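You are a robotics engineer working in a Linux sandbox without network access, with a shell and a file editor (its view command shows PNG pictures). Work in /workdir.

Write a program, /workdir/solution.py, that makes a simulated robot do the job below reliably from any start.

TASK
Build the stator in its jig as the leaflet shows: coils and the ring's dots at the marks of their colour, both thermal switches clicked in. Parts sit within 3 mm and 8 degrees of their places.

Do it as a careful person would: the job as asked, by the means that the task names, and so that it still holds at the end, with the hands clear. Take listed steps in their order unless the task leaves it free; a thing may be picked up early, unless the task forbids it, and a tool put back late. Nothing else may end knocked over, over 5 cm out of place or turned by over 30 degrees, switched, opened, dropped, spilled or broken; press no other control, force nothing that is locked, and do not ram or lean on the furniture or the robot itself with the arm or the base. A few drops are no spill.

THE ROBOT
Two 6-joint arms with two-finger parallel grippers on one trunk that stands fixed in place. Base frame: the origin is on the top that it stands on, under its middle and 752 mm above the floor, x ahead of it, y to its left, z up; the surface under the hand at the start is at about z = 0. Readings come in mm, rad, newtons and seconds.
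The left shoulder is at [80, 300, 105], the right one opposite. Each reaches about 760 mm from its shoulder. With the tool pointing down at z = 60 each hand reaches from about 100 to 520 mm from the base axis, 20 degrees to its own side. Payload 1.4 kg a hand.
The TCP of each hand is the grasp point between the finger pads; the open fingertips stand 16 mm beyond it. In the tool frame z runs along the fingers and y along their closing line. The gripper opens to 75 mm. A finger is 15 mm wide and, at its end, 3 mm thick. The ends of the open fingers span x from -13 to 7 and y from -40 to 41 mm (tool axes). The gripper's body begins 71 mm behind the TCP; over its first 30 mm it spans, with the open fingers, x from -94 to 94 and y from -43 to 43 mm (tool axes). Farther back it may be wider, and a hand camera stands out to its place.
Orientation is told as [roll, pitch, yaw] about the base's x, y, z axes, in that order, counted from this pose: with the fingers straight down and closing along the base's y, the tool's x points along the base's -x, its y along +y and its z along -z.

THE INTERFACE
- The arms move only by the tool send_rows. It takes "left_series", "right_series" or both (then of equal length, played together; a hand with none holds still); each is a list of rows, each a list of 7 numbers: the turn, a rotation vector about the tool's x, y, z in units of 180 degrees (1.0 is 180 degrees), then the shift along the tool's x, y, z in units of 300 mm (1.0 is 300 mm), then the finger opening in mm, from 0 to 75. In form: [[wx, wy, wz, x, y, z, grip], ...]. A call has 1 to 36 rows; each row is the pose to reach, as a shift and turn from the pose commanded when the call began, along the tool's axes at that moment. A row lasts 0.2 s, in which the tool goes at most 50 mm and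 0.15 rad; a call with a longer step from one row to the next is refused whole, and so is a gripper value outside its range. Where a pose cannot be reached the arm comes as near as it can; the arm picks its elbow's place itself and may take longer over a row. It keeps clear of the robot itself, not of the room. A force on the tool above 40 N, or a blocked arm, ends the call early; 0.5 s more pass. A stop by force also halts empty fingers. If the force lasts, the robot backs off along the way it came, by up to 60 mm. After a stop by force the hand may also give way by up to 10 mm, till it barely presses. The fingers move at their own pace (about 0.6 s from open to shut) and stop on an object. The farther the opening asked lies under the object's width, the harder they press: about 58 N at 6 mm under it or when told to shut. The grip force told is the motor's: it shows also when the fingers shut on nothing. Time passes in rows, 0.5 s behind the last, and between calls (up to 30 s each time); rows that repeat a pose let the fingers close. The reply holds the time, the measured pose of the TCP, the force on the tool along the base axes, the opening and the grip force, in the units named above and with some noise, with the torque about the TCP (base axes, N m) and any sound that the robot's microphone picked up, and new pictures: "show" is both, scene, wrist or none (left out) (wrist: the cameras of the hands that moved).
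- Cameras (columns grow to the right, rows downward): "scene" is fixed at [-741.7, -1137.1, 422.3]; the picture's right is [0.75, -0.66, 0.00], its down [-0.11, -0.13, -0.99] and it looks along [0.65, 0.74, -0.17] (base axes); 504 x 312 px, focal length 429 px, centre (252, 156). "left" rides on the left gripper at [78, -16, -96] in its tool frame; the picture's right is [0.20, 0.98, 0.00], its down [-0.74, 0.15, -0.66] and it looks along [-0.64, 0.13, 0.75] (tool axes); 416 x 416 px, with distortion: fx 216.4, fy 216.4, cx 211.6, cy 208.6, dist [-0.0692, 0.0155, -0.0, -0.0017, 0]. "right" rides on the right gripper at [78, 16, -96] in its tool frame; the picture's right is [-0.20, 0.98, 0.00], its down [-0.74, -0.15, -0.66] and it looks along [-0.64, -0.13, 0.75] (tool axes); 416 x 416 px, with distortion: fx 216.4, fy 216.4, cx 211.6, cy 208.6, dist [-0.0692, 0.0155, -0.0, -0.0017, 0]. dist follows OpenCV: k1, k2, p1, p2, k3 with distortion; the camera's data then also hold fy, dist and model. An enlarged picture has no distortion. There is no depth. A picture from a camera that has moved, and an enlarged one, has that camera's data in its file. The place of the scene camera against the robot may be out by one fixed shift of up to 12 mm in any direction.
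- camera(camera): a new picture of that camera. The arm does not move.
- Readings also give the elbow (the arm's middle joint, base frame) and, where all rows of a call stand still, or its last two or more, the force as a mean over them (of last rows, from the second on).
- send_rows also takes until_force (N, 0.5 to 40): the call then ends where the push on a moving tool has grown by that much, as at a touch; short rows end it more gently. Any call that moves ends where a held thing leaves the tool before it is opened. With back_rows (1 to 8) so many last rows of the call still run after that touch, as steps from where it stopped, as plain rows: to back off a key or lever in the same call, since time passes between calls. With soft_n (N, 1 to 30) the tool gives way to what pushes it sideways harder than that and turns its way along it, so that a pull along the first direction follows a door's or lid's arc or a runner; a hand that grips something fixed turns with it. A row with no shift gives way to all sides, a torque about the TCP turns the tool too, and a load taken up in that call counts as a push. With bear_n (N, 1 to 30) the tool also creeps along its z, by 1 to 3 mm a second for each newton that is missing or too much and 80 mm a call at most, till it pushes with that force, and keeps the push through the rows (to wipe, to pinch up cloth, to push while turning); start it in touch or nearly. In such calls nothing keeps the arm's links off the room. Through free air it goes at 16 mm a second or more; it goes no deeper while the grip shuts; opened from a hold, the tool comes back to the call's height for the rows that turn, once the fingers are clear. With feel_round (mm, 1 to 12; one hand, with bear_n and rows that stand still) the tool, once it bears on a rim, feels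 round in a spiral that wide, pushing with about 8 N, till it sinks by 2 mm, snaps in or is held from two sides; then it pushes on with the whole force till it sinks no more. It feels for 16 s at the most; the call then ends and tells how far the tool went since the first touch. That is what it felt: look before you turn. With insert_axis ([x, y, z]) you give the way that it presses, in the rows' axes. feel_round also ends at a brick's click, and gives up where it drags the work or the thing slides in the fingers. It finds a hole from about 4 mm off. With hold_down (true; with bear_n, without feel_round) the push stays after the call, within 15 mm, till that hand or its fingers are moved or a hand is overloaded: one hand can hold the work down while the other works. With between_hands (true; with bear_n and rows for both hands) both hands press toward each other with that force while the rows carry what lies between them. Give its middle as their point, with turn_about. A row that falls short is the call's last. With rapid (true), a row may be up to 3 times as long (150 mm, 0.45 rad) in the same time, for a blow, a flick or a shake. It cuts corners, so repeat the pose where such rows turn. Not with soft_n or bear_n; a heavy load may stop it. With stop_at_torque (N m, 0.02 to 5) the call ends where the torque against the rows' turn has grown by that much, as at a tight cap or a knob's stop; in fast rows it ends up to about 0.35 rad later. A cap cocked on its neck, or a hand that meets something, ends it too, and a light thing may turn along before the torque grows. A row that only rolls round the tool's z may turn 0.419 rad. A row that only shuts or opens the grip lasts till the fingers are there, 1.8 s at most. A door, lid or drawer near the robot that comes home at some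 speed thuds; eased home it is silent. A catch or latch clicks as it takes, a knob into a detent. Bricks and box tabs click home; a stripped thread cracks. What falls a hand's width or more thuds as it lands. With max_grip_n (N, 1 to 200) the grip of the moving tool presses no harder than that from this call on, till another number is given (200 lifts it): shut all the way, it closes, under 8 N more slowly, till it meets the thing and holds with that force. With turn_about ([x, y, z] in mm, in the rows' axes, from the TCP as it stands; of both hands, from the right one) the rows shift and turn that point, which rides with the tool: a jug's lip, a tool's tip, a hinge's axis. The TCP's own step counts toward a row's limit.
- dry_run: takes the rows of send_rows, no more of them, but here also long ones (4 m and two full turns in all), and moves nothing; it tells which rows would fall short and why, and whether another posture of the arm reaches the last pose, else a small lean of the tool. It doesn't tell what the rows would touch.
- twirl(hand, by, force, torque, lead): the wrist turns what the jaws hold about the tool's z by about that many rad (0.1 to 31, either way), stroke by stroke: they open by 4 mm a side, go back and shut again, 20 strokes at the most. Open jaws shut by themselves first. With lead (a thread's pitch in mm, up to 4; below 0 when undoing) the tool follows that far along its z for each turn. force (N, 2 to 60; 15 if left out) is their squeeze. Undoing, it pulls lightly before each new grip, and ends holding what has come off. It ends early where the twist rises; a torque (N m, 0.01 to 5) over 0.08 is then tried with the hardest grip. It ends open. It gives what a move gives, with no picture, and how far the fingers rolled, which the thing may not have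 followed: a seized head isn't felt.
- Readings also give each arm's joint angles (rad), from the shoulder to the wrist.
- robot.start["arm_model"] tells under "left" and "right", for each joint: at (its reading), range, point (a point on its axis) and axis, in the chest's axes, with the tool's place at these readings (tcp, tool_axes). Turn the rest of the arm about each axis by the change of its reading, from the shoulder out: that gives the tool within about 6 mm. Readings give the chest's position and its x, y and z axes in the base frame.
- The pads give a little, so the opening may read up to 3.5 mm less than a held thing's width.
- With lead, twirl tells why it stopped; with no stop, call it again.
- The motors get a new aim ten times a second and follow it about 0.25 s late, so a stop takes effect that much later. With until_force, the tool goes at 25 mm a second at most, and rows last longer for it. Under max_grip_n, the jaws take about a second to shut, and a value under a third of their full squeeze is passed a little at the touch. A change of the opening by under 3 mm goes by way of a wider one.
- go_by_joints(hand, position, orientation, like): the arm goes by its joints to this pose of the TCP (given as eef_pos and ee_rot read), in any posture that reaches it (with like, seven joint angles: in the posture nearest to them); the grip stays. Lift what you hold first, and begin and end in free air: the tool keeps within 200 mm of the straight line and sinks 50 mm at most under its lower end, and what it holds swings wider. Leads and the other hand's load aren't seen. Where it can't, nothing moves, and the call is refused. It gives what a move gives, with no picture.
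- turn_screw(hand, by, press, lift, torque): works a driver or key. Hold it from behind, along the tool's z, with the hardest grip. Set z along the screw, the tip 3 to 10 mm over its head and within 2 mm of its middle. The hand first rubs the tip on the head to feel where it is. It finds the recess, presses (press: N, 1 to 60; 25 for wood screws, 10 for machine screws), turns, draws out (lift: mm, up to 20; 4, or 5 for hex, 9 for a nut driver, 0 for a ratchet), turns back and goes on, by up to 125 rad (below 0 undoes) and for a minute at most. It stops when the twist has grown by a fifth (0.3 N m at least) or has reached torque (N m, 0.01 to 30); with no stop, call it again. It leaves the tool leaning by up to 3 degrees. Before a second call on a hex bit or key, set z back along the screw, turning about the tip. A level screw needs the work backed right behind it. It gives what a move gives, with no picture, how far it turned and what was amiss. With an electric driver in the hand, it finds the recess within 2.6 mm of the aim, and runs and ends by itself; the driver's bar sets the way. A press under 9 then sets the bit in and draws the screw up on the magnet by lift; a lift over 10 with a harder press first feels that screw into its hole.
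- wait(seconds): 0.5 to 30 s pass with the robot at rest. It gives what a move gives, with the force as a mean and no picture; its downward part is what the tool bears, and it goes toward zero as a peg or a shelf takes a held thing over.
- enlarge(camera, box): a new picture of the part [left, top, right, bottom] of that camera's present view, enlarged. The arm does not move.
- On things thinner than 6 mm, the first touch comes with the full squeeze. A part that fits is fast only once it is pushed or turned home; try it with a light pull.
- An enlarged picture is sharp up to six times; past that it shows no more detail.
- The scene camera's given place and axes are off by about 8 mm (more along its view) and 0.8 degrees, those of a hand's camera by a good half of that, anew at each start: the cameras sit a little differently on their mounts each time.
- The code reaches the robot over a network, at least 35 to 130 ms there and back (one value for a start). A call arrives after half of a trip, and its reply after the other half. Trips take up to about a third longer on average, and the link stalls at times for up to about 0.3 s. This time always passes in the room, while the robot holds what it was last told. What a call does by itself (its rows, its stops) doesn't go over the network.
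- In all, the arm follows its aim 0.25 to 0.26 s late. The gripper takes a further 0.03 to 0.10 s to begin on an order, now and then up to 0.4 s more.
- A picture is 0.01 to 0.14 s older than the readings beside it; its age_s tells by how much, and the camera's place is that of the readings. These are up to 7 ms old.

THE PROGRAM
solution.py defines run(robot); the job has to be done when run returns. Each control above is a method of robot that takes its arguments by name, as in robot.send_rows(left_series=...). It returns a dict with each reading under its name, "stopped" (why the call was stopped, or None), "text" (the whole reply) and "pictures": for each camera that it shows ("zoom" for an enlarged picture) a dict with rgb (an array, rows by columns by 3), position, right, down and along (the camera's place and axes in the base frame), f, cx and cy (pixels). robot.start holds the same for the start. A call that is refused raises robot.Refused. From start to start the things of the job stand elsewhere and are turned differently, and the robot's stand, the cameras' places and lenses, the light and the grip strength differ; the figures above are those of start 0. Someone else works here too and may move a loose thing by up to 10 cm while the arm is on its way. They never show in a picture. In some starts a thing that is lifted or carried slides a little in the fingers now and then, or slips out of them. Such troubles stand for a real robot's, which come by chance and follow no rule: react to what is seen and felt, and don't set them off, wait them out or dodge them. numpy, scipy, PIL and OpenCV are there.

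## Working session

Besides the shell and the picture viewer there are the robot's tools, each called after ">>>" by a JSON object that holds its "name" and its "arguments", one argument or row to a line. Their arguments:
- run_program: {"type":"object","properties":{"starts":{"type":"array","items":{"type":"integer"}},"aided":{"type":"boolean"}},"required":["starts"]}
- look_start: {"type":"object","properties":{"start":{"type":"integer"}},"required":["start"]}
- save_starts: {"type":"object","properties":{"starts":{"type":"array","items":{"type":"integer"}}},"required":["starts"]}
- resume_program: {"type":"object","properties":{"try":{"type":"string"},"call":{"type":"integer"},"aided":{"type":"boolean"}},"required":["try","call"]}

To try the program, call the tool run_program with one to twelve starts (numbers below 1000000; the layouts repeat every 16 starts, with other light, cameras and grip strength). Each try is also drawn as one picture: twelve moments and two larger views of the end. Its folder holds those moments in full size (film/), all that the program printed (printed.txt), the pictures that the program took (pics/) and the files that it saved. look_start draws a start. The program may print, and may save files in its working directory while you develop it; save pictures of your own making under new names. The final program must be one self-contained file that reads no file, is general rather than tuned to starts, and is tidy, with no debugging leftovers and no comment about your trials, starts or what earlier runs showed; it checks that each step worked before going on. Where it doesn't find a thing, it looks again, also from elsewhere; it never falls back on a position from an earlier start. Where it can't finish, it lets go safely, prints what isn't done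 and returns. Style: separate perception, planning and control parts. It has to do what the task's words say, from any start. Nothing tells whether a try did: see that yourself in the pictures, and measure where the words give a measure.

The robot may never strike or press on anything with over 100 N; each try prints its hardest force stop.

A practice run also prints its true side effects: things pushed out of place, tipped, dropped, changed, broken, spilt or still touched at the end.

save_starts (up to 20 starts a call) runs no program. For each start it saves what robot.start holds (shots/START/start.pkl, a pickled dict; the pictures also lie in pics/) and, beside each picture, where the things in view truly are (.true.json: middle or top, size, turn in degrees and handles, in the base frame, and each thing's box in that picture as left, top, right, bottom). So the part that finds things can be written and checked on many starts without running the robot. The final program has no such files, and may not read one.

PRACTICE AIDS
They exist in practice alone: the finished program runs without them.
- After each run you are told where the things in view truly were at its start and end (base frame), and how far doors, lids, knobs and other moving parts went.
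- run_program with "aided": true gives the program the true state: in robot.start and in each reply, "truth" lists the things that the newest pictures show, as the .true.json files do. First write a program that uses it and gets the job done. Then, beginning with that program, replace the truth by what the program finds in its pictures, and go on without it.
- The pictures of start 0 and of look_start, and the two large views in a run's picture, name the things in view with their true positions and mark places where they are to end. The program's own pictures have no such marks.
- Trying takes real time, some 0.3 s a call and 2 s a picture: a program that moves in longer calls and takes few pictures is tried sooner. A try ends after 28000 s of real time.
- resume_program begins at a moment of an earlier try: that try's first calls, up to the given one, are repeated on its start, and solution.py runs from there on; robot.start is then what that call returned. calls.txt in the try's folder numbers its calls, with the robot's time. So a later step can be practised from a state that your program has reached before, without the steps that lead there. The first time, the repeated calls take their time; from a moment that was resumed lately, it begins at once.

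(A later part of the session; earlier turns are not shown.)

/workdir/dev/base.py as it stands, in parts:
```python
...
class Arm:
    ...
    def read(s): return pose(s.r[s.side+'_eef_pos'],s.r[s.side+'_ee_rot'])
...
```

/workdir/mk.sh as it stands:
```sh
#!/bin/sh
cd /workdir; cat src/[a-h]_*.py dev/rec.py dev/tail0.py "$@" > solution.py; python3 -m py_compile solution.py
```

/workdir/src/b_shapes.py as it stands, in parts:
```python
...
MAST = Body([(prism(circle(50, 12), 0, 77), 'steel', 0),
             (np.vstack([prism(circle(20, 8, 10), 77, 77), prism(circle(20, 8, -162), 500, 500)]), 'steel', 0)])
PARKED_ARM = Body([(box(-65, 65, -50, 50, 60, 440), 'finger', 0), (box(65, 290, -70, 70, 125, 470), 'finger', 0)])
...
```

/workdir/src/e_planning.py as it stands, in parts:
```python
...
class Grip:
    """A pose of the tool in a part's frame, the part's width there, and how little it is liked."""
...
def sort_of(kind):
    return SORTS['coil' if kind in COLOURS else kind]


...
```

```bash
cd /workdir && for f in rec tail0 x8 sl ed show plan mont; do echo "#### $f"; cat dev/$f.py; done
```

```text
#### rec
import pickle,io
def _names():
    d={'YOKE':YOKE,'WEDGE':WEDGE,'SWITCH':SWITCH,'RACK':RACK,'PALM':PALM,'WRIST':WRIST,'MAST':MAST,'FINGERS[1]':FINGERS[1],'FINGERS[-1]':FINGERS[-1]}
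    d.update({'COILS[%r]'%c:COILS[c] for c in COLOURS})
    for p in itertools.permutations(COLOURS): d['jig_body(%r)'%(p*2,)]=jig_body(p*2);d['ring_body(%r)'%(p*2,)]=ring_body(p*2)
    return {id(b):n for n,b in d.items()}
_N={}
class _P(pickle.Pickler):
    def persistent_id(s,o):
        if isinstance(o,Body):
            if not _N: _N.update(_names())
            return ('B',_N.get(id(o)) or 'Body([(np.array(%r),"white",0)])'%o.corners.tolist())
        if isinstance(o,Picture):
            d=dict(o.__dict__);raw=d['data']['rgb'];d['bal']=d.pop('rgb').mean((0,1))/raw.mean((0,1))
            d['data']=dict(d['data'],rgb=cv2.imencode('.png',raw)[1]);return ('P',d)
        if isinstance(o,Part): return ('T',dict(o.__dict__))
class _U(pickle.Unpickler):
    def persistent_load(s,p):
        if p[0]=='B': return eval(p[1])
        if p[0]=='T': o=Part.__new__(Part);o.__dict__.update(p[1]);return o
        d=p[1];d['data']['rgb']=cv2.imdecode(d['data']['rgb'],1);o=Picture(d['data'],d['pose'],d['bal']);o.__dict__.update(d);return o
def records(path,name=None):
    f=open(path+'/rec.pkl','rb')
    while True:
        try: h=pickle.load(f)
        except EOFError: return
        if name is None or h[0]==name: yield h[:2]+tuple(_U(io.BytesIO(h[2])).load())
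_DEPTH=0
def record(name,counter):
    f=globals()[name]
    def g(*a,**k):
        global _DEPTH
        _DEPTH+=1
        try: r=f(*a,**k)
        finally: _DEPTH-=1
        if _DEPTH: return r
        b=io.BytesIO();_P(b).dump((a,k,r))
        with open('rec.pkl','ab') as o: pickle.dump((name,counter(),b.getvalue()),o)
        return r
    globals()[name]=g
#### tail0
import pickle, time, os, sys
np.set_printoptions(precision=2,suppress=True,linewidth=200)
class Log:
    def __init__(s,robot): s.r=robot; s.start=robot.start; s.log=[]; s.Refused=robot.Refused; s.n=0
    def __getattr__(s,n):
        def f(**k):
            s.n+=1; r=getattr(s.r,n)(**k); extra=[l for l in r['text'].split('\n') if not l.startswith(('t:','left','right','chest'))] if n in('send_rows','go_by_joints','wait') else []
            if extra: print('TEXT',s.n,extra,[q for q in r if q not in s.start and 'joints allow' not in q])
            return r
        return f
_fit=fit_edges;DBG=[]
def overlay(picture,scene,count,text=''):
    im=np.clip(picture.rgb[...,::-1]*1.2,0,255).astype(np.uint8).copy()
    if count:
        for u in visible_edges(picture,scene,count)[1]: cv2.circle(im,tuple((u*16).round().astype(int).tolist()),11,(0,255,0),-1,cv2.LINE_AA,4)
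    cv2.putText(im,text,(3,14),0,0.5,(0,255,255),1)
    return im
def dump(cell,name):
    b=cell.bench
    S=dict(busy=cell.busy,jig=b.jig,marks=b.marks,rack=b.rack and b.rack[1],leaflet=b.leaflet and (b.leaflet[0].corners,b.leaflet[1]),
      parts=[{k:v for k,v in p.__dict__.items() if k!='body'} for p in b.parts],
      loads={s:a.load and (b.parts.index(a.load.part),a.load.grip.__dict__,a.load.slip) for s,a in cell.arms.items()},
      arms={s:({k:v for k,v in a.__dict__.items() if k not in('robot','model','reply','load')},a.model.__dict__,{k:v for k,v in a.reply.items() if k!='pictures'}) for s,a in cell.arms.items()})
    pickle.dump(S,open(name,'wb'))
def restore(robot,name):
    S=pickle.load(open(name,'rb'));cell=Cell.__new__(Cell);b=cell.bench=Bench();cell.arms={};cell.busy=S.get('busy',set(SIDES))
    b.jig,b.marks=S['jig'],S['marks'];b.rack=None if S['rack'] is None else (RACK,S['rack'])
    b.leaflet=S['leaflet'] and (Body([(S['leaflet'][0],'white',0)]),S['leaflet'][1])
    for d in S['parts']:
        p=Part(d['kind'],cell.body_of(d['kind']),d['pose']);p.__dict__.update(d);b.parts.append(p)
    for s,(d,m,r) in S['arms'].items():
        a=cell.arms[s]=Arm.__new__(Arm);a.trim,a.arrivals=np.array([-.1,0,-.27,-.1,0,-.1])*DEG*(1 if s=='left' else np.array([0,0,1,0,0,0])),5;a.__dict__.update(d);a.robot=robot;a.reply=r;a.model=ArmModel.__new__(ArmModel);a.model.__dict__.update(m)
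        l=S.get('loads',{}).get(s);a.load=l and Load(b.parts[l[0]],Grip(**l[1]),l[2])
    return cell
_print=print
def print(*a):
    with open('out.txt','a') as f: _print(*[round(float(x),2) if isinstance(x,(float,np.floating)) else x for x in a],file=f)
def tw(p): return to_twist(p)*(1,1,1,57.3,57.3,57.3)
ARRIVALS=[]

def CHECKPOINT(cell,tag):
    n=cell.arms['left'].robot.n;dump(cell,'state%d.pkl'%n);print('#',n,tag,round(time.process_time()),round(time.time()-T0));pickle.dump(ARRIVALS,open('arrivals.pkl','wb'))
T0=time.time()

def MISHAP(cell,kind,f):
    n=cell.arms['left'].robot.n;dump(cell,'state%d.pkl'%n);_print(n,kind,str(f)[:90],[(s[0],a.tool[:3,3].round()) for s,a in cell.arms.items() if s in cell.busy])
#### x8
import traceback
def run(robot):
    robot=Log(robot)
    for n in ('locate','search_edges','fit_edges'): record(n,lambda:robot.n)
    try: build(robot)
    except Exception as e:
        print(traceback.format_exc());_print('CRASH',robot.n,repr(e)[:200])
#### sl
import glob,pickle,sys,time,json,os
for _f in sorted(glob.glob('/workdir/src/[a-h]_*.py')): exec(compile(open(_f).read(),_f,'exec'))
sys.path.insert(0,'/workdir/dev')
from mont import mont
np.set_printoptions(precision=2,suppress=True,linewidth=200)
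def overlay(picture,scene,count,scale=1,text='',gain=1.2):
    im=cv2.resize(np.clip(picture.rgb[...,::-1]*gain,0,255).astype(np.uint8),None,fx=scale,fy=scale,interpolation=cv2.INTER_CUBIC)
    if count:
        for u in visible_edges(picture,scene,count)[1]: cv2.circle(im,tuple((((u+0.5)*scale-0.5)*16).round().astype(int).tolist()),11,(0,255,0),-1,cv2.LINE_AA,4)
    cv2.putText(im,text,(3,14),0,0.5,(0,255,255),1)
    return im
def reading(r,s): return frame(Rotation.from_euler('xyz',r[s+'_ee_rot']).as_matrix()@DOWN,r[s+'_eef_pos'])
exec(open('/workdir/dev/rec.py').read())
def ov(picture,scene,count,text,crop=1):
    im=np.clip(picture.rgb[...,::-1]*1.25,0,255).astype(np.uint8).copy()
    P,u,n,s,f=visible_edges(picture,scene,count);sc=picture.scale(P.mean(0));off,g=seek_edges(picture,u,n,s,f,max(1.5,0.6*sc));ok=(g>2.5)&(abs(off)<3*np.hypot(.3,.07*sc))
    c=u.mean(0);h=max(60,int(abs(u-c).max()*1.15));k=400/(2*h)
    im=cv2.warpAffine(im,np.array([[k,0,200-k*c[0]],[0,k,200-k*c[1]]]),(400,400),flags=cv2.INTER_CUBIC)
    for p,o in zip((u-c)*k+200,ok): cv2.circle(im,tuple((p*16).round().astype(int).tolist()),14,(0,255,0) if o else (255,0,255),-1,cv2.LINE_AA,4)
    cv2.putText(im,text,(3,14),0,0.5,(0,255,255),1);return im
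exec(open('/workdir/dev/tail0.py').read().replace('def overlay','def overlay_').replace('_print=print\ndef print','def _unused'))
#### ed
import re
def sub(f,a,b):
    f='/workdir/src/'+f;s=open(f).read();assert s.count(a)==1,(f,s.count(a),a);open(f,'w').write(s.replace(a,b))
def redef(f,name,text,indent=''):
    """replace a def/class (at that indent) by text"""
    f='/workdir/src/'+f;s=open(f).read()
    m=re.search(r'^%s(def|class) %s\b.*\n(?:(?:%s[ ].*)?\n)*'%(indent,name,indent),s,re.M);assert m,name
    old=m.group(0);tail='\n'*(len(old)-len(old.rstrip('\n')))
    open(f,'w').write(s[:m.start()]+(text.strip('\n')+tail if text else '')+s[m.end():])
def add(f,text):
    f='/workdir/src/'+f;s=open(f).read();open(f,'w').write(s.rstrip('\n')+'\n\n'+('' if text.lstrip('\n').startswith(' ') else '\n')+text.strip('\n')+'\n\n\n')
#### show
exec(open('/workdir/dev/sl.py').read())
run=sys.argv[1];calls=eval(sys.argv[2]);cols=int(sys.argv[3]) if len(sys.argv)>3 else 3;ims=[]
for name,n,a,k,r in records('/workdir/runs/'+run):
    if n in calls and name in('fit_edges','search_edges'):
        picture,origin,movers,others=a[0][0] if name=='fit_edges' else a[0]
        try: ims.append(ov(picture,[(b,origin@r[0]@p) for b,p in movers]+others,len(movers),'%d %.2f'%(n,r[-1])))
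        except Exception as e: ims.append(np.clip(picture.rgb[:400,:400,::-1],0,255).astype(np.uint8))
mont(ims[:12],'/workdir/pics/m.png',cols,float(sys.argv[4]) if len(sys.argv)>4 else 1)
#### plan
exec(open('/workdir/dev/sl.py').read())
def truth(n):
    T={}
    for f in glob.glob(f'/workdir/shots/{n}/pics/*.true.json'):
        for t in json.load(open(f))['things']: T[(t['name'],tuple(t['centre']))]=t['yaw']
    return T
def nominal():
    st=pickle.load(open('/workdir/shots/0/start.pkl','rb'));M={}
    for s in SIDES:
        M[s]=ArmModel(s,inverse(reading(st,s))@camera_reading(st['pictures'][s]))
    return M
def bench_of(n):
    b=Bench();T=truth(n);W=sorted([(p,y) for (k,p),y in T.items() if 'wedge' in k]);mid=np.mean([W[0][0],W[-1][0]],0);a=W[0][1]*DEG
    R=shift(*mid[:2])@turn(Z,a);b.rack=RACK,R;b.marks=COLOURS*2
    b.jig=R@shift(-73,258,8)@turn(Z,np.pi/2)
    b.parts=[Part('wedge',WEDGE,R@s) for s in RACK_SLOTS]
    for (k,p),y in T.items():
        kind=k.split()[0] if 'coil' in k else k.split()[-1]
        if kind in WANTED and kind!='wedge':
            body={'yoke':YOKE,'switch':SWITCH,'ring':ring_body(b.marks),**COILS}[kind]
            b.parts.append(Part(kind,body,shift(*p[:2])@turn(Z,y*DEG)@shift(*-body.centre[:2])))
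    return b
def play(M,b,kinds=WANTED,say=print):
    for kind in kinds:
        out=[]
        while b.loose(kind) and b.seats(kind):
            t=time.time();m=next_move(M,b,kind)
            if not m: out.append('NONE%s'%b.loose(kind)[0].centre[:2].round());b.parts.remove(b.loose(kind)[0]);continue
            tl=lambda p:round(np.arccos(-(p@m.grip.tool)[2,2])/DEG)
            out.append('%s%s%.1f[%d,%d%s]%s'%(m.side[0],'' if m.is_final else '>',m.cost,tl(m.start),tl(m.goal),' L%d'%m.lift if m.lift else '','(%ds)'%(time.time()-t) if time.time()-t>4 else ''))
            m.part.pose,m.part.seated=m.goal,m.is_final
        if out: say(' ',kind,' '.join(out))
if __name__=='__main__' and len(sys.argv)>1:
    M=nominal()
    for n in eval(sys.argv[1]):
        L=[];play(M,bench_of(n),say=lambda *a:L.append(' '.join(a[1:])));print(n,' | '.join(L),flush=True)
#### mont
import sys,cv2,numpy as np
def mont(files,out,cols=3,scale=1.0,label=True):
    ims=[cv2.imread(f) if isinstance(f,str) else f for f in files]
    ims=[cv2.resize(i,None,fx=scale,fy=scale,interpolation=cv2.INTER_CUBIC if scale>1 else cv2.INTER_AREA) for i in ims]
    H=max(i.shape[0] for i in ims);W=max(i.shape[1] for i in ims)
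    rows=(len(ims)+cols-1)//cols
    M=np.zeros((rows*H,cols*W,3),np.uint8)
    for k,i in enumerate(ims):
        y,x=(k//cols)*H,(k%cols)*W
        M[y:y+i.shape[0],x:x+i.shape[1]]=i
        if label and isinstance(files[k],str): cv2.putText(M,files[k].split('/')[-1][:-4],(x+3,y+14),0,0.45,(0,255,255),1)
    cv2.imwrite(out,M)
if __name__=='__main__':
    mont(sys.argv[3:],'pics/m.png',int(sys.argv[1]),float(sys.argv[2]))
```

```bash
cd /workdir && python3 - <<'E'
import re
s=open('dev/tail0.py').read()
s=s.replace("if k!='body'} for p in b.parts]","if k not in('body','sort')} for p in b.parts],losses=b.losses")
s=s.replace("b.jig,b.marks=S['jig'],S['marks'];","b.losses=S.get('losses',[]);b.jig,b.marks=S['jig'],S['marks'];")
s=s.replace("a.trim,a.arrivals=","a.snaps=0;a.trim,a.arrivals=")
s=s.replace("Grip(**l[1])","Grip(**dict({'is_sideways':False},**l[1]))")
s=s.replace("if not l.startswith(('t:','left','right','chest'))]","if not l.startswith(('t:','left','right','chest')) or 'out of reach' in l]")
open('dev/tail0.py','w').write(s)
s=open('dev/rec.py').read()
s=s.replace("if isinstance(o,Part): return ('T',dict(o.__dict__))","if isinstance(o,Part): return ('T',{k:v for k,v in o.__dict__.items() if k!='sort'})")
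s=s.replace("o.__dict__.update(p[1]);return o","o.__dict__.update(p[1]);o.sort=sort_of(o.kind);return o")
s=s.replace("'MAST':MAST,","'MAST':MAST,'PARKED_ARM':PARKED_ARM,")
open('dev/rec.py','w').write(s)
s=open('dev/x8.py').read()
s=s.replace("('locate','search_edges','fit_edges')","('locate','search_edges','fit_edges','locate_anyhow','locate_over_seat')")
open('dev/x8.py','w').write(s)
E
./mk.sh dev/x8.py; df -h /workdir | tail -1; du -sh runs
```

```text
/dev/vda        252G  3.7G   78G   5% /
2.3G	runs
```

>>> {"name": "run_program", "arguments": {
  "starts": [1,2,3,9]
}}

```text
start 1: the program ran to its end; ended at 4016 s after 1470 calls; force stops 8, the hardest at 45 N; side effects: none; picture: runs/037_start1/film.png
truly, at the start (base frame, mm): stator yoke middle [359.0, 100.0, 14.0], turned -94.0 degrees; red coil middle [187.0, 61.0, 32.0], turned -174.0 degrees; slot wedge middle [350.0, -230.0, 33.0], turned 0.0 degrees; yellow coil middle [392.0, 276.0, 32.0], turned 98.0 degrees; slot wedge middle [350.0, -266.0, 33.0], turned 0.0 degrees; blue coil middle [45.0, 168.0, 32.0], turned 168.0 degrees; slot wedge middle [350.0, -302.0, 33.0], turned 0.0 degrees; red coil middle [314.0, 274.0, 32.0], turned -132.0 degrees; slot wedge middle [350.0, -338.0, 33.0], turned 0.0 degrees; yellow coil middle [132.0, 60.0, 32.0], turned -36.0 degrees; slot wedge middle [350.0, -374.0, 33.0], turned 0.0 degrees; blue coil middle [173.0, 317.0, 32.0], turned 104.0 degrees; slot wedge middle [350.0, -410.0, 33.0], turned 0.0 degrees; link ring middle [224.0, -257.0, 12.0], turned 13.0 degrees; thermal switch middle [257.0, -335.0, 12.0], turned 112.0 degrees; leaflet middle [577.0, -100.0, 133.0], turned -98.0 degrees
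truly, at the end (base frame, mm): stator yoke middle [280.0, -59.0, 31.0], turned -150.0 degrees; blue coil middle [252.0, -75.0, 40.0], turned -148.0 degrees; red coil middle [279.0, -27.0, 40.0], turned 89.0 degrees; yellow coil middle [252.0, -44.0, 40.0], turned 150.0 degrees; slot wedge middle [295.0, -32.0, 37.0], turned 60.0 degrees; slot wedge middle [248.0, -59.0, 37.0], turned 0.0 degrees; link ring middle [222.0, -255.0, 12.0], turned 12.0 degrees; thermal switch middle [257.0, -335.0, 12.0], turned 112.0 degrees; thermal switch middle [141.0, -248.0, 12.0], turned -176.0 degrees; leaflet middle [577.0, -100.0, 133.0], turned -98.0 degrees; wire spool middle [640.0, 460.0, 50.0], turned -70.0 degrees; wire spool middle [670.0, 320.0, 50.0], turned -125.0 degrees
195 yellow it has left the fingers [('l', array([395., 264.,  95.]))]
370 wedge stopped in row 15 (right hand): the held thing left the tool; the commanded pose is now th [('r', array([ 307., -102.,  149.]))]
520 ring stopped in row 8 (right hand): the held thing left the tool; the commanded pose is now the [('r', array([ 213., -235.,   62.]))]
600 ring it is nowhere to be seen [('l', array([464., 529., 129.]))]
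679 ring it is nowhere to be seen [('r', array([ 475., -408.,  149.]))]
758 ring it is nowhere to be seen [('l', array([482., 523., 135.]))]
837 ring it is nowhere to be seen [('r', array([ 477., -404.,  148.]))]
916 ring it is nowhere to be seen [('l', array([453., 547., 134.]))]
995 ring it is nowhere to be seen [('r', array([ 476., -403.,  145.]))]
1074 ring it is nowhere to be seen [('l', array([452., 549., 135.]))]
1153 ring it is nowhere to be seen [('r', array([ 477., -401.,  144.]))]
1232 ring it is nowhere to be seen [('l', array([480., 523., 134.]))]
1311 ring it is nowhere to be seen [('r', array([ 477., -398.,  143.]))]
1390 ring it is nowhere to be seen [('l', array([482., 523., 136.]))]
1469 ring it is nowhere to be seen [('r', array([ 476., -409.,  151.]))]
1469 END a ring could not be found, reached or fitted [('r', array([ 476., -409.,  151.]))]

start 2: the program ran to its end; ended at 1285 s after 556 calls; force stops 0; side effects: none; picture: runs/037_start2/film.png
truly, at the start (base frame, mm): stator yoke middle [359.0, 229.0, 14.0], turned -79.0 degrees; red coil middle [255.0, 208.0, 32.0], turned 8.0 degrees; slot wedge middle [400.0, -130.0, 33.0], turned 0.0 degrees; yellow coil middle [248.0, 318.0, 32.0], turned -178.0 degrees; slot wedge middle [400.0, -166.0, 33.0], turned 0.0 degrees; blue coil middle [201.0, 322.0, 32.0], turned -9.0 degrees; slot wedge middle [400.0, -202.0, 33.0], turned 0.0 degrees; red coil middle [394.0, 364.0, 32.0], turned 56.0 degrees; slot wedge middle [400.0, -238.0, 33.0], turned 0.0 degrees; yellow coil middle [200.0, 107.0, 32.0], turned 175.0 degrees; slot wedge middle [400.0, -274.0, 33.0], turned 0.0 degrees; blue coil middle [306.0, 401.0, 32.0], turned -104.0 degrees; slot wedge middle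 [400.0, -310.0, 33.0], turned 0.0 degrees; link ring middle [129.0, -25.0, 12.0], turned 10.0 degrees; thermal switch middle [482.0, -233.0, 12.0], turned -89.0 degrees; leaflet middle [578.0, 103.0, 133.0], turned -102.0 degrees
truly, at the end (base frame, mm): stator yoke middle [330.0, 41.0, 31.0], turned -150.0 degrees; red coil middle [330.0, 73.0, 40.0], turned 90.0 degrees; yellow coil middle [358.0, 24.0, 40.0], turned -30.0 degrees; blue coil middle [358.0, 57.0, 40.0], turned 30.0 degrees; slot wedge middle [314.0, 13.0, 37.0], turned 59.0 degrees; red coil middle [330.0, 8.0, 40.0], turned -90.0 degrees; slot wedge middle [361.0, 41.0, 37.0], turned 0.0 degrees; yellow coil middle [302.0, 57.0, 40.0], turned 150.0 degrees; blue coil middle [302.0, 25.0, 40.0], turned -150.0 degrees; slot wedge middle [346.0, 12.0, 37.0], turned -59.0 degrees; link ring middle [330.0, 42.0, 72.0], turned -91.0 degrees; thermal switch middle [358.0, 41.0, 88.0], turned -90.0 degrees; leaflet middle [578.0, 103.0, 133.0], turned -102.0 degrees

start 3: the program ran to its end; ended at 1625 s after 704 calls; force stops 0; side effects: none; picture: runs/037_start3/film.png
truly, at the start (base frame, mm): stator yoke middle [411.0, 163.0, 14.0], turned -95.0 degrees; red coil middle [299.0, 171.0, 32.0], turned -113.0 degrees; slot wedge middle [400.0, -180.0, 33.0], turned 0.0 degrees; yellow coil middle [279.0, 304.0, 32.0], turned -120.0 degrees; slot wedge middle [400.0, -216.0, 33.0], turned 0.0 degrees; blue coil middle [156.0, 277.0, 32.0], turned 70.0 degrees; slot wedge middle [400.0, -252.0, 33.0], turned 0.0 degrees; red coil middle [449.0, 271.0, 32.0], turned -143.0 degrees; slot wedge middle [400.0, -288.0, 33.0], turned 0.0 degrees; yellow coil middle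 [224.0, 144.0, 32.0], turned -157.0 degrees; slot wedge middle [400.0, -324.0, 33.0], turned 0.0 degrees; blue coil middle [352.0, 298.0, 32.0], turned 170.0 degrees; slot wedge middle [400.0, -360.0, 33.0], turned 0.0 degrees; link ring middle [198.0, -117.0, 12.0], turned -121.0 degrees; thermal switch middle [314.0, -165.0, 12.0], turned 7.0 degrees; thermal switch middle [279.0, -296.0, 12.0], turned -35.0 degrees
truly, at the end (base frame, mm): stator yoke middle [330.0, -10.0, 31.0], turned -150.0 degrees; red coil middle [330.0, -43.0, 40.0], turned -90.0 degrees; slot wedge middle [297.0, -10.0, 37.0], turned -1.0 degrees; yellow coil middle [301.0, 6.0, 40.0], turned 149.0 degrees; slot wedge middle [314.0, -37.0, 37.0], turned 60.0 degrees; blue coil middle [357.0, 6.0, 40.0], turned 30.0 degrees; slot wedge middle [344.0, 18.0, 37.0], turned 59.0 degrees; red coil middle [329.0, 22.0, 40.0], turned 90.0 degrees; slot wedge middle [314.0, 17.0, 37.0], turned 119.0 degrees; yellow coil middle [358.0, -26.0, 40.0], turned -30.0 degrees; slot wedge middle [346.0, -38.0, 37.0], turned -60.0 degrees; blue coil middle [301.0, -26.0, 40.0], turned -150.0 degrees; slot wedge middle [361.0, -10.0, 37.0], turned -1.0 degrees; link ring middle [330.0, -10.0, 72.0], turned -91.0 degrees; thermal switch middle [302.0, -9.0, 88.0], turned 89.0 degrees; thermal switch middle [358.0, -10.0, 88.0], turned 91.0 degrees
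648 switch it has left the fingers [('r', array([ 271., -298.,   56.]))]

start 9: the program ran to its end; ended at 3063 s after 1264 calls; force stops 0; side effects: none; picture: runs/037_start9/film.png
truly, at the start (base frame, mm): stator yoke middle [388.0, 147.0, 14.0], turned 74.0 degrees; red coil middle [187.0, -7.0, 32.0], turned 101.0 degrees; slot wedge middle [400.0, -230.0, 33.0], turned 0.0 degrees; yellow coil middle [470.0, 337.0, 32.0], turned 160.0 degrees; slot wedge middle [400.0, -266.0, 33.0], turned 0.0 degrees; blue coil middle [267.0, 129.0, 32.0], turned -10.0 degrees; slot wedge middle [400.0, -302.0, 33.0], turned 0.0 degrees; red coil middle [301.0, 266.0, 32.0], turned 99.0 degrees; slot wedge middle [400.0, -338.0, 33.0], turned 0.0 degrees; yellow coil middle [188.0, 174.0, 32.0], turned 172.0 degrees; slot wedge middle [400.0, -374.0, 33.0], turned 0.0 degrees; blue coil middle [304.0, 326.0, 32.0], turned 118.0 degrees; slot wedge middle [400.0, -410.0, 33.0], turned 0.0 degrees; link ring middle [179.0, -270.0, 12.0], turned 17.0 degrees; thermal switch middle [292.0, -428.0, 12.0], turned 34.0 degrees; thermal switch middle [257.0, -486.0, 12.0], turned 142.0 degrees
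truly, at the end (base frame, mm): stator yoke middle [330.0, -60.0, 31.0], turned 30.0 degrees; blue coil middle [302.0, -76.0, 40.0], turned -150.0 degrees; yellow coil middle [302.0, -44.0, 40.0], turned 150.0 degrees; slot wedge middle [297.0, -60.0, 37.0], turned 0.0 degrees; blue coil middle [358.0, -44.0, 40.0], turned 30.0 degrees; slot wedge middle [400.0, -410.0, 33.0], turned 0.0 degrees; link ring middle [179.0, -270.0, 12.0], turned 17.0 degrees; thermal switch middle [292.0, -428.0, 12.0], turned 34.0 degrees; thermal switch middle [257.0, -486.0, 12.0], turned 142.0 degrees
433 wedge it is not where it was [('r', array([ 394., -201.,   96.]))]
485 wedge there is no way to carry it [('r', array([ 480., -605.,  106.]))]
589 wedge it is nowhere to be seen [('r', array([ 478., -410.,  152.]))]
702 wedge it is nowhere to be seen [('r', array([ 471., -416.,  144.]))]
811 wedge it is nowhere to be seen [('r', array([ 475., -412.,  148.]))]
819 wedge there is no way to carry it [('r', array([ 482., -604.,  104.]))]
930 wedge it is nowhere to be seen [('r', array([ 477., -413.,  153.]))]
944 wedge there is no way to carry it [('r', array([ 469., -610.,  106.]))]
1043 wedge it is nowhere to be seen [('r', array([ 477., -414.,  151.]))]
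1160 wedge it is nowhere to be seen [('r', array([ 474., -415.,  145.]))]
1263 wedge it is nowhere to be seen [('r', array([ 473., -417.,  146.]))]
1263 END a wedge could not be found, reached or fitted [('r', array([ 473., -417.,  146.]))]
```

```bash
cd /workdir; grep -vE "world|guide" runs/037_start1/out.txt | awk '/^== ring/{f=1} f' | head -50 | cut -c1-220; echo ------; grep -vE "world|guide" runs/037_start9/out.txt | awk '/^== wedge/{c++} c>=3' | head -70 | cut -c1-220
```

```text
== ring right 0.66 True 0 [ 217.98 -260.47   14.05] [ 0.  0. -1.] 22.8 511
 inspect 0.75 [ 0.55 -1.55  0.24 -0.19  0.16 -0.31]
 inspect 0.75 [-0.13  0.45 -0.15 -0.01 -0.02  0.19]
 inspect 0.7 [ 0.1   0.31  0.23 -0.13 -0.17  0.07]
 at grip [-0.14 -0.75  0.79  0.1  -0.19  0.11]
TEXT 519 ['stopped in row 8 (right hand): the held thing left the tool; the commanded pose is now the measured one'] ['stopped in row 8 (right hand)']
ring: stopped in row 8 (right hand): the held thing left the tool; the commanded pose is now the measured one
 inspect 0.88 [ 0.46 -0.8   2.11 -0.1  -0.04 -0.22]
 inspect 0.9 [ 0.35 -0.8   0.35  0.3   0.42 -0.16]
 examine ring [ 210.18 -257.98   14.  ] 0.0 False 529
 examine ring [333.9  575.95 100.  ] 0.0 False 546
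 examine ring [155.58 -82.68 100.  ] 0.0 False 558
TEXT 597 ['the left forearm leant on something, up to 44 N', 'hardest press of base, trunk or arm so far: 43 N', 'stops so far: 1', 'stopped in row 8 (left hand): the arm was blocked (forearm on something outside); the c
TEXT 598 ['the left forearm leant on something, up to 7 N', 'hardest press of base, trunk or arm so far: 43 N', 'stops so far: 1'] ['the left forearm leant on something, up to 7 N', 'hardest press of base, trunk or arm s
 visit stopped in row 8 (left hand): the arm was blocked (forearm on something outside); the commanded pose is now the measured one
TEXT 599 ['the left forearm leant on something, up to 37 N', 'hardest press of base, trunk or arm so far: 43 N', 'stops so far: 2', 'stopped in row 7 (left hand): the arm was blocked (forearm on something outside); the c
TEXT 600 ['hardest press of base, trunk or arm so far: 43 N', 'stops so far: 2'] ['hardest press of base, trunk or arm so far', 'stops so far']
 visit stopped in row 7 (left hand): the arm was blocked (forearm on something outside); the commanded pose is now the measured one
ring: it is nowhere to be seen
TEXT 601 ['hardest press of base, trunk or arm so far: 43 N', 'stops so far: 2'] ['hardest press of base, trunk or arm so far', 'stops so far']
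 inspect 0.85 [ 0.86 -0.94  3.1   0.27 -1.08  0.95]
 inspect 0.79 [-0.86 -1.9  -0.01  0.44 -0.78 -0.11]
TEXT 605 ['hardest press of base, trunk or arm so far: 43 N', 'stops so far: 2'] ['hardest press of base, trunk or arm so far', 'stops so far']
TEXT 607 ['hardest press of base, trunk or arm so far: 43 N', 'stops so far: 2'] ['hardest press of base, trunk or arm so far', 'stops so far']
 examine ring [ 212.62 -251.69   14.  ] 0.0 False 608
TEXT 609 ['hardest press of base, trunk or arm so far: 43 N', 'stops so far: 2'] ['hardest press of base, trunk or arm so far', 'stops so far']
TEXT 611 ['hardest press of base, trunk or arm so far: 43 N', 'stops so far: 2'] ['hardest press of base, trunk or arm so far', 'stops so far']
TEXT 612 ['hardest press of base, trunk or arm so far: 43 N', 'stops so far: 2'] ['hardest press of base, trunk or arm so far', 'stops so far']
TEXT 614 ['hardest press of base, trunk or arm so far: 43 N', 'stops so far: 2'] ['hardest press of base, trunk or arm so far', 'stops so far']
TEXT 616 ['hardest press of base, trunk or arm so far: 43 N', 'stops so far: 2'] ['hardest press of base, trunk or arm so far', 'stops so far']
TEXT 618 ['hardest press of base, trunk or arm so far: 43 N', 'stops so far: 2'] ['hardest press of base, trunk or arm so far', 'stops so far']
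TEXT 620 ['hardest press of base, trunk or arm so far: 43 N', 'stops so far: 2'] ['hardest press of base, trunk or arm so far', 'stops so far']
TEXT 622 ['hardest press of base, trunk or arm so far: 43 N', 'stops so far: 2'] ['hardest press of base, trunk or arm so far', 'stops so far']
TEXT 624 ['hardest press of base, trunk or arm so far: 43 N', 'stops so far: 2'] ['hardest press of base, trunk or arm so far', 'stops so far']
TEXT 626 ['hardest press of base, trunk or arm so far: 43 N', 'stops so far: 2'] ['hardest press of base, trunk or arm so far', 'stops so far']
TEXT 628 ['hardest press of base, trunk or arm so far: 43 N', 'stops so far: 2'] ['hardest press of base, trunk or arm so far', 'stops so far']
TEXT 630 ['hardest press of base, trunk or arm so far: 43 N', 'stops so far: 2'] ['hardest press of base, trunk or arm so far', 'stops so far']
TEXT 632 ['hardest press of base, trunk or arm so far: 43 N', 'stops so far: 2'] ['hardest press of base, trunk or arm so far', 'stops so far']
TEXT 633 ['hardest press of base, trunk or arm so far: 43 N', 'stops so far: 2'] ['hardest press of base, trunk or arm so far', 'stops so far']
TEXT 635 ['hardest press of base, trunk or arm so far: 43 N', 'stops so far: 2'] ['hardest press of base, trunk or arm so far', 'stops so far']
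TEXT 637 ['hardest press of base, trunk or arm so far: 43 N', 'stops so far: 2'] ['hardest press of base, trunk or arm so far', 'stops so far']
TEXT 639 ['hardest press of base, trunk or arm so far: 43 N', 'stops so far: 2'] ['hardest press of base, trunk or arm so far', 'stops so far']
 examine ring [333.97 575.2  100.  ] 0.0 False 640
TEXT 641 ['hardest press of base, trunk or arm so far: 43 N', 'stops so far: 2'] ['hardest press of base, trunk or arm so far', 'stops so far']
TEXT 643 ['hardest press of base, trunk or arm so far: 43 N', 'stops so far: 2'] ['hardest press of base, trunk or arm so far', 'stops so far']
TEXT 645 ['hardest press of base, trunk or arm so far: 43 N', 'stops so far: 2'] ['hardest press of base, trunk or arm so far', 'stops so far']
TEXT 647 ['hardest press of base, trunk or arm so far: 43 N', 'stops so far: 2'] ['hardest press of base, trunk or arm so far', 'stops so far']
TEXT 649 ['hardest press of base, trunk or arm so far: 43 N', 'stops so far: 2'] ['hardest press of base, trunk or arm so far', 'stops so far']
TEXT 651 ['hardest press of base, trunk or arm so far: 43 N', 'stops so far: 2'] ['hardest press of base, trunk or arm so far', 'stops so far']
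 examine ring [156.   -82.65 100.  ] 0.0 False 652
------
== wedge right 1.57 True 0 [ 401.36 -340.73   32.74] [-0.  0. -1.] 4.6 340
 inspect 0.96 [ 0.4  -1.13 -0.95 -0.14 -0.09 -0.06]
 inspect 0.96 [-0.52  1.09  0.04 -0.1  -0.03  0.37]
 inspect 0.88 [ 0.5  -0.17 -0.18  0.18  0.2  -0.08]
 at grip [ 0.05  0.22  1.62 -0.21  0.49  0.23]
 hold 0.98 [-0.15 -0.11  0.86 -0.05 -0.15 -0.26] width 3.1
  offset True [-1.11 -0.17 68.36] [ 2.51 -2.92  0.33] [0.8, 0.6, -0.2]
 hold 0.97 [-1.03 -0.33  2.58  0.05  0.2  -0.52] width 3.1
  offset True [-0.57  0.37 63.89] [ 1.61 -1.74  0.26] [0.9, -0.3, 0.1]
  offset False [ 1.43 -0.56 55.62] [ 0.8  -1.76  0.17] [0.5, 0.0, 0.8]
  offset False [ 1.43 -0.56 55.62] [ 0.8  -1.76  0.17] [0.5, 0.0, 0.8]
  offset False [-0.01  0.58 41.98] [ 0.11 -0.14  0.15] [-0.2, -0.4, -1.3]
  offset False [ 0.85 -0.11 28.78] [-0.06 -0.1  -0.04] [1.5, 1.3, 1.9]
  offset False [ 0.49 -0.2  12.88] [-0.02  0.   -0.05] [0.2, -0.4, 0.0]
  offset False [ 3.1  -1.88 -3.17] [-0.28 -0.35 -0.1 ] [-2.6, -0.7, 2.2]
 seated 1.0 [ 0.38  0.03 -0.25 -0.16 -0.1  -0.43] [0.57 0.74]
# 366 done wedge 77 756
== wedge right 1.78 True 0 [ 401.99 -232.73   32.81] [-0.17  0.   -0.98] 4.6 366
 inspect 0.95 [ 0.37  0.34 -0.55 -0.17 -0.01  0.18]
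 inspect 0.96 [ 0.77 -0.12 -0.36  0.02 -0.23  0.04]
 inspect 0.85 [ 0.16 -0.84 -0.72  0.1   0.19  0.03]
 at grip [ 0.32 -0.59  1.65  0.02  0.33 -0.34]
 hold 0.97 [-0.23 -0.3   2.06  0.24  0.12 -0.45] width 3.2
  offset True [-1.21  0.57 68.12] [-0.09  0.16  0.06] [-1.3, -0.1, -1.3]
 hold 0.91 [-1.05 -0.52  3.82 -0.08  0.5  -0.75] width 3.2
  offset True [-1.96 -2.36 62.53] [-0.12  0.15 -0.45] [0.6, 0.2, -0.3]
  offset True [-0.79 -1.03 62.5 ] [-0.1  -0.14  0.04] [1.3, 1.0, 1.6]
  offset False [-1.98 -0.39 55.03] [0.17 0.47 0.02] [-0.4, -0.1, 0.8]
  offset False [-1.98 -0.39 55.03] [0.17 0.47 0.02] [-0.4, -0.1, 0.8]
  offset False [-0.5   1.83 38.85] [0.02 0.41 0.43] [0.5, -0.2, -0.3]
  offset False [ 1.41 -0.27 23.02] [ 0.   -0.09  0.2 ] [1.2, 1.1, 0.5]
  offset False [ 2.64  2.03 11.02] [ 0.04 -0.5   0.3 ] [1.5, 0.6, 1.1]
  offset False [ 1.65  1.49 -3.73] [ 0.13 -0.13  0.12] [0.5, 0.8, 2.8]
 seated 0.99 [-0.21  0.7  -0.67 -0.29 -0.74 -0.46] [0.48 0.64]
# 394 done wedge 80 812
== wedge right 2.7 True 0 [ 401.15 -376.73   32.71] [-0.17  0.   -0.98] 4.6 394
 inspect 0.97 [ 0.38  0.41 -0.17 -0.21 -0.09  0.11]
 inspect 0.97 [ 0.73 -0.51 -0.53  0.04 -0.17 -0.04]
 inspect 0.97 [-0.32 -0.17 -1.59 -0.03  0.2   0.07]
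 at grip [ 1.1   0.44  1.28 -0.16 -0.01 -0.18]
 hold 0.98 [ 0.66 -0.24 -0.31 -0.02 -0.84 -0.35] width 3.4
  offset True [-1.35 -0.13 68.49] [ 0.04  0.16 -0.04] [-0.3, 0.0, -0.5]
 hold 0.98 [-2.89 -0.47 -5.18 -0.75  5.77  0.07] width 3.4
  offset True [-0.18 -0.58 62.16] [ 0.12 -0.02 -0.24] [1.3, 0.0, 0.6]
  offset False [-1.8  -1.13 54.88] [-0.53  0.47  0.18] [-1.3, -1.5, -0.2]
  offset False [-1.8  -1.13 54.88] [-0.53  0.47  0.18] [-1.3, -1.5, -0.2]
  offset False [ 0.99  0.14 40.89] [ 0.14 -0.01 -0.02] [0.1, -1.0, -0.7]
  offset False [-1.3   0.45 27.02] [0.16 0.11 0.21] [0.0, 1.1, -0.1]
  offset False [-1.69  0.86 16.49] [0.22 0.11 0.25] [-0.3, -1.5, 1.0]
  offset False [-1.63  1.14 11.91] [ 0.92 -0.12  0.26] [0.7, 0.2, 3.7]
  offset True [-0.95  0.56 12.06] [ 0.94 -0.06  0.42] [0.7, 0.2, 3.7]
  offset False [ 0.55 -0.74 11.53] [ 0.78 -0.05  0.29] [0.1, 1.2, 2.2]
  offset False [-0.09  0.06 11.34] [ 0.79 -0.11  0.26] [0.6, 0.9, 2.8]
  offset False [ 0.28 -0.24 11.05] [ 0.78 -0.17  0.03] [-0.4, -0.2, 2.2]
  offset False [ 0.32 -0.4  11.14] [ 0.76 -0.15  0.05] [0.3, 1.4, 1.9]
  offset False [ 0.56 -0.25 10.8 ] [ 0.88 -0.35  0.03] [0.1, 1.2, 3.4]
  offset False [ 0.87 -0.81 10.48] [ 0.62 -0.3   0.15] [-0.1, 2.3, 3.4]
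  offset False [ 0.97 -0.95 10.32] [ 0.61 -0.41  0.03] [-0.5, 1.4, 2.2]
  offset False [ 1.13 -1.13 10.09] [ 0.46 -0.28 -0.01] [-0.9, 2.2, 3.3]
  offset False [ 1.13 -1.13 10.09] [ 0.46 -0.28 -0.01] [-0.9, 2.2, 3.3]
  offset False [-0.57 -0.42  7.09] [ 0.18 -0.22  0.06] [1.4, -0.3, 7.0]
 seated 0.95 [-0.01 -0.55 -0.8  -0.04 -0.01 -0.34] [0.7  0.65]
# 430 done wedge 84 880
== wedge right 2.9 True 0 [ 402.19 -196.73   32.83] [-0.17  0.   -0.98] 4.6 430
 inspect 0.29 [ 6.7  -2.35  0.49 -0.55  0.14  0.22]
 again 0.04 [-19.14   6.11   0.19  -2.57   3.24  96.59]
wedge: it is not where it was
 examine wedge [ 380.84 -318.     20.05] 0.0 False 439
 examine wedge [385.59 593.69  12.  ] 0.0 False 456
 examine wedge [361.08 595.41  12.  ] 0.0 False 462
```

```bash
cd /workdir && grep -E "^(==|#|TEXT| examine|yellow|wedge:|switch:)" runs/037_start1/out.txt | head -60 | cut -c1-250; echo; grep -E "^(==|#|TEXT| examine|switch:)" runs/037_start3/out.txt | tail -12 | cut -c1-250
```

```text
yellow [406.92 308.86  30.  ] [391.28 263.04   0.99] 97 0.84
yellow [131.6   45.24  30.  ] [127.35  59.82   0.33] -39 0.74
# 102 survey set() 34 150
== yoke left 0.53 True 0 [356.43  94.59  13.48] [-0. -0. -1.] 11 102
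# 127 done yoke 44 221
== red right 0.7 True 0 [185.1   57.41  31.36] [ 0.   -0.01 -1.  ] 12 127
# 157 done red 50 283
== red left 1.11 True 0 [314.86 268.3   30.86] [-0.17  0.   -0.99] 12 157
# 187 done red 52 346
== yellow left 1.55 True 0 [390.65 267.4   32.47] [-0.17 -0.   -0.99] 12 187
yellow: it has left the fingers
 examine yellow [402.55 266.15  30.  ] 0.75 (array([392.27, 268.97,  30.52]), array([ 0.01, -0.  ,  1.  ]), np.float64(97.93500825279654)) 201
== yellow left 1.58 True 0 [392.27 268.97  30.52] [-0.18 -0.   -0.98] 12 201
# 226 done yellow 62 437
== yellow right 1.62 True 0 [130.52  57.12  31.84] [ 0.17  0.   -0.99] 12 226
# 257 done yellow 65 511
== blue left 1.86 True 0 [ 44.95 167.32  33.54] [ 0.01 -0.02 -1.  ] 12 257
# 288 done blue 69 591
== blue left 6.97 False 0 [173.94 313.9   32.44] [ 0.35  0.   -0.94] 18 288
== blue right 0.96 True 0 [280.   80.   31.5] [ 0.  0. -1.] 12 307
# 332 done blue 78 685
== wedge right 1.02 True 0 [ 342.83 -307.04   32.31] [-0.  0. -1.] 4.6 332
# 359 done wedge 83 744
== wedge right 1.02 True 0 [ 343.25 -271.04   32.31] [-0.  0. -1.] 4.6 359
TEXT 369 ['stopped in row 15 (right hand): the held thing left the tool; the commanded pose is now the measured one'] ['stopped in row 15 (right hand)']
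wedge: stopped in row 15 (right hand): the held thing left the tool; the commanded pose is now the measured one
 examine wedge [ 373.03 -163.27   12.  ] 0.79 (array([ 380.25, -162.  ,    3.88]), array([ 0., -1.,  0.]), np.float64(-30.0959781359292)) 376
== wedge right 1.02 True 0 [ 342.42 -343.04   32.31] [-0.  0. -1.] 4.6 376
# 403 done wedge 94 826
== wedge right 1.13 True 0 [ 343.66 -235.05   32.32] [-0.  0. -1.] 4.6 403
# 429 done wedge 99 877
== wedge right 1.24 True 0 [ 342.01 -379.04   32.3 ] [-0.  0. -1.] 4.6 429
# 455 done wedge 103 929
== wedge right 2.59 True 0 [ 341.59 -415.04   32.3 ] [-0.18  0.   -0.98] 4.6 455
# 483 done wedge 107 984
== wedge right 14.59 True 20 [ 380.25 -162.      3.88] [-0.57 -0.   -0.82] 24.2 483
# 511 done wedge 118 1040
== ring right 0.66 True 0 [ 217.98 -260.47   14.05] [ 0.  0. -1.] 22.8 511
TEXT 519 ['stopped in row 8 (right hand): the held thing left the tool; the commanded pose is now the measured one'] ['stopped in row 8 (right hand)']
 examine ring [ 210.18 -257.98   14.  ] 0.0 False 529
 examine ring [333.9  575.95 100.  ] 0.0 False 546
 examine ring [155.58 -82.68 100.  ] 0.0 False 558
TEXT 597 ['the left forearm leant on something, up to 44 N', 'hardest press of base, trunk or arm so far: 43 N', 'stops so far: 1', 'stopped in row 8 (left hand): the arm was blocked (forearm on something outside); the commanded pose is now the measu
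TEXT 598 ['the left forearm leant on something, up to 7 N', 'hardest press of base, trunk or arm so far: 43 N', 'stops so far: 1'] ['the left forearm leant on something, up to 7 N', 'hardest press of base, trunk or arm so far', 'stops so far']
TEXT 599 ['the left forearm leant on something, up to 37 N', 'hardest press of base, trunk or arm so far: 43 N', 'stops so far: 2', 'stopped in row 7 (left hand): the arm was blocked (forearm on something outside); the commanded pose is now the measu
TEXT 600 ['hardest press of base, trunk or arm so far: 43 N', 'stops so far: 2'] ['hardest press of base, trunk or arm so far', 'stops so far']
TEXT 601 ['hardest press of base, trunk or arm so far: 43 N', 'stops so far: 2'] ['hardest press of base, trunk or arm so far', 'stops so far']
TEXT 605 ['hardest press of base, trunk or arm so far: 43 N', 'stops so far: 2'] ['hardest press of base, trunk or arm so far', 'stops so far']
TEXT 607 ['hardest press of base, trunk or arm so far: 43 N', 'stops so far: 2'] ['hardest press of base, trunk or arm so far', 'stops so far']
 examine ring [ 212.62 -251.69   14.  ] 0.0 False 608
TEXT 609 ['hardest press of base, trunk or arm so far: 43 N', 'stops so far: 2'] ['hardest press of base, trunk or arm so far', 'stops so far']
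TEXT 611 ['hardest press of base, trunk or arm so far: 43 N', 'stops so far: 2'] ['hardest press of base, trunk or arm so far', 'stops so far']
TEXT 612 ['hardest press of base, trunk or arm so far: 43 N', 'stops so far: 2'] ['hardest press of base, trunk or arm so far', 'stops so far']
TEXT 614 ['hardest press of base, trunk or arm so far: 43 N', 'stops so far: 2'] ['hardest press of base, trunk or arm so far', 'stops so far']
TEXT 616 ['hardest press of base, trunk or arm so far: 43 N', 'stops so far: 2'] ['hardest press of base, trunk or arm so far', 'stops so far']
TEXT 618 ['hardest press of base, trunk or arm so far: 43 N', 'stops so far: 2'] ['hardest press of base, trunk or arm so far', 'stops so far']
TEXT 620 ['hardest press of base, trunk or arm so far: 43 N', 'stops so far: 2'] ['hardest press of base, trunk or arm so far', 'stops so far']
TEXT 622 ['hardest press of base, trunk or arm so far: 43 N', 'stops so far: 2'] ['hardest press of base, trunk or arm so far', 'stops so far']
TEXT 624 ['hardest press of base, trunk or arm so far: 43 N', 'stops so far: 2'] ['hardest press of base, trunk or arm so far', 'stops so far']
TEXT 626 ['hardest press of base, trunk or arm so far: 43 N', 'stops so far: 2'] ['hardest press of base, trunk or arm so far', 'stops so far']

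== ring right 0.91 True 0 [ 190.05 -115.31   14.4 ] [ 0.  0. -1.] 22.8 572
# 595 done ring 116 1224
== switch right 1.14 True 0 [ 307.24 -162.13   10.06] [-0.17 -0.02 -0.99] 7.9 595
TEXT 615 ['heard: snap'] ['heard']
# 640 done switch 120 1296
== switch right 1.38 True 0 [ 271.45 -293.62   10.47] [-0.17  0.   -0.99] 7.9 640
switch: it has left the fingers
TEXT 649 ['stopped in row 1 (right hand): the held thing left the tool; the commanded pose is now the measured one'] ['stopped in row 1 (right hand)']
 examine switch [ 275.08 -292.34   12.  ] 0.67 (array([ 271.8 , -294.96,   11.41]), array([-0.05, -0.01,  1.  ]), np.float64(145.24499704929843)) 657
== switch right 1.51 True 0 [ 271.8  -294.96   11.41] [-0.23  0.01 -0.97] 7.9 657
TEXT 678 ['heard: snap'] ['heard']
# 703 done switch 128 1402
```

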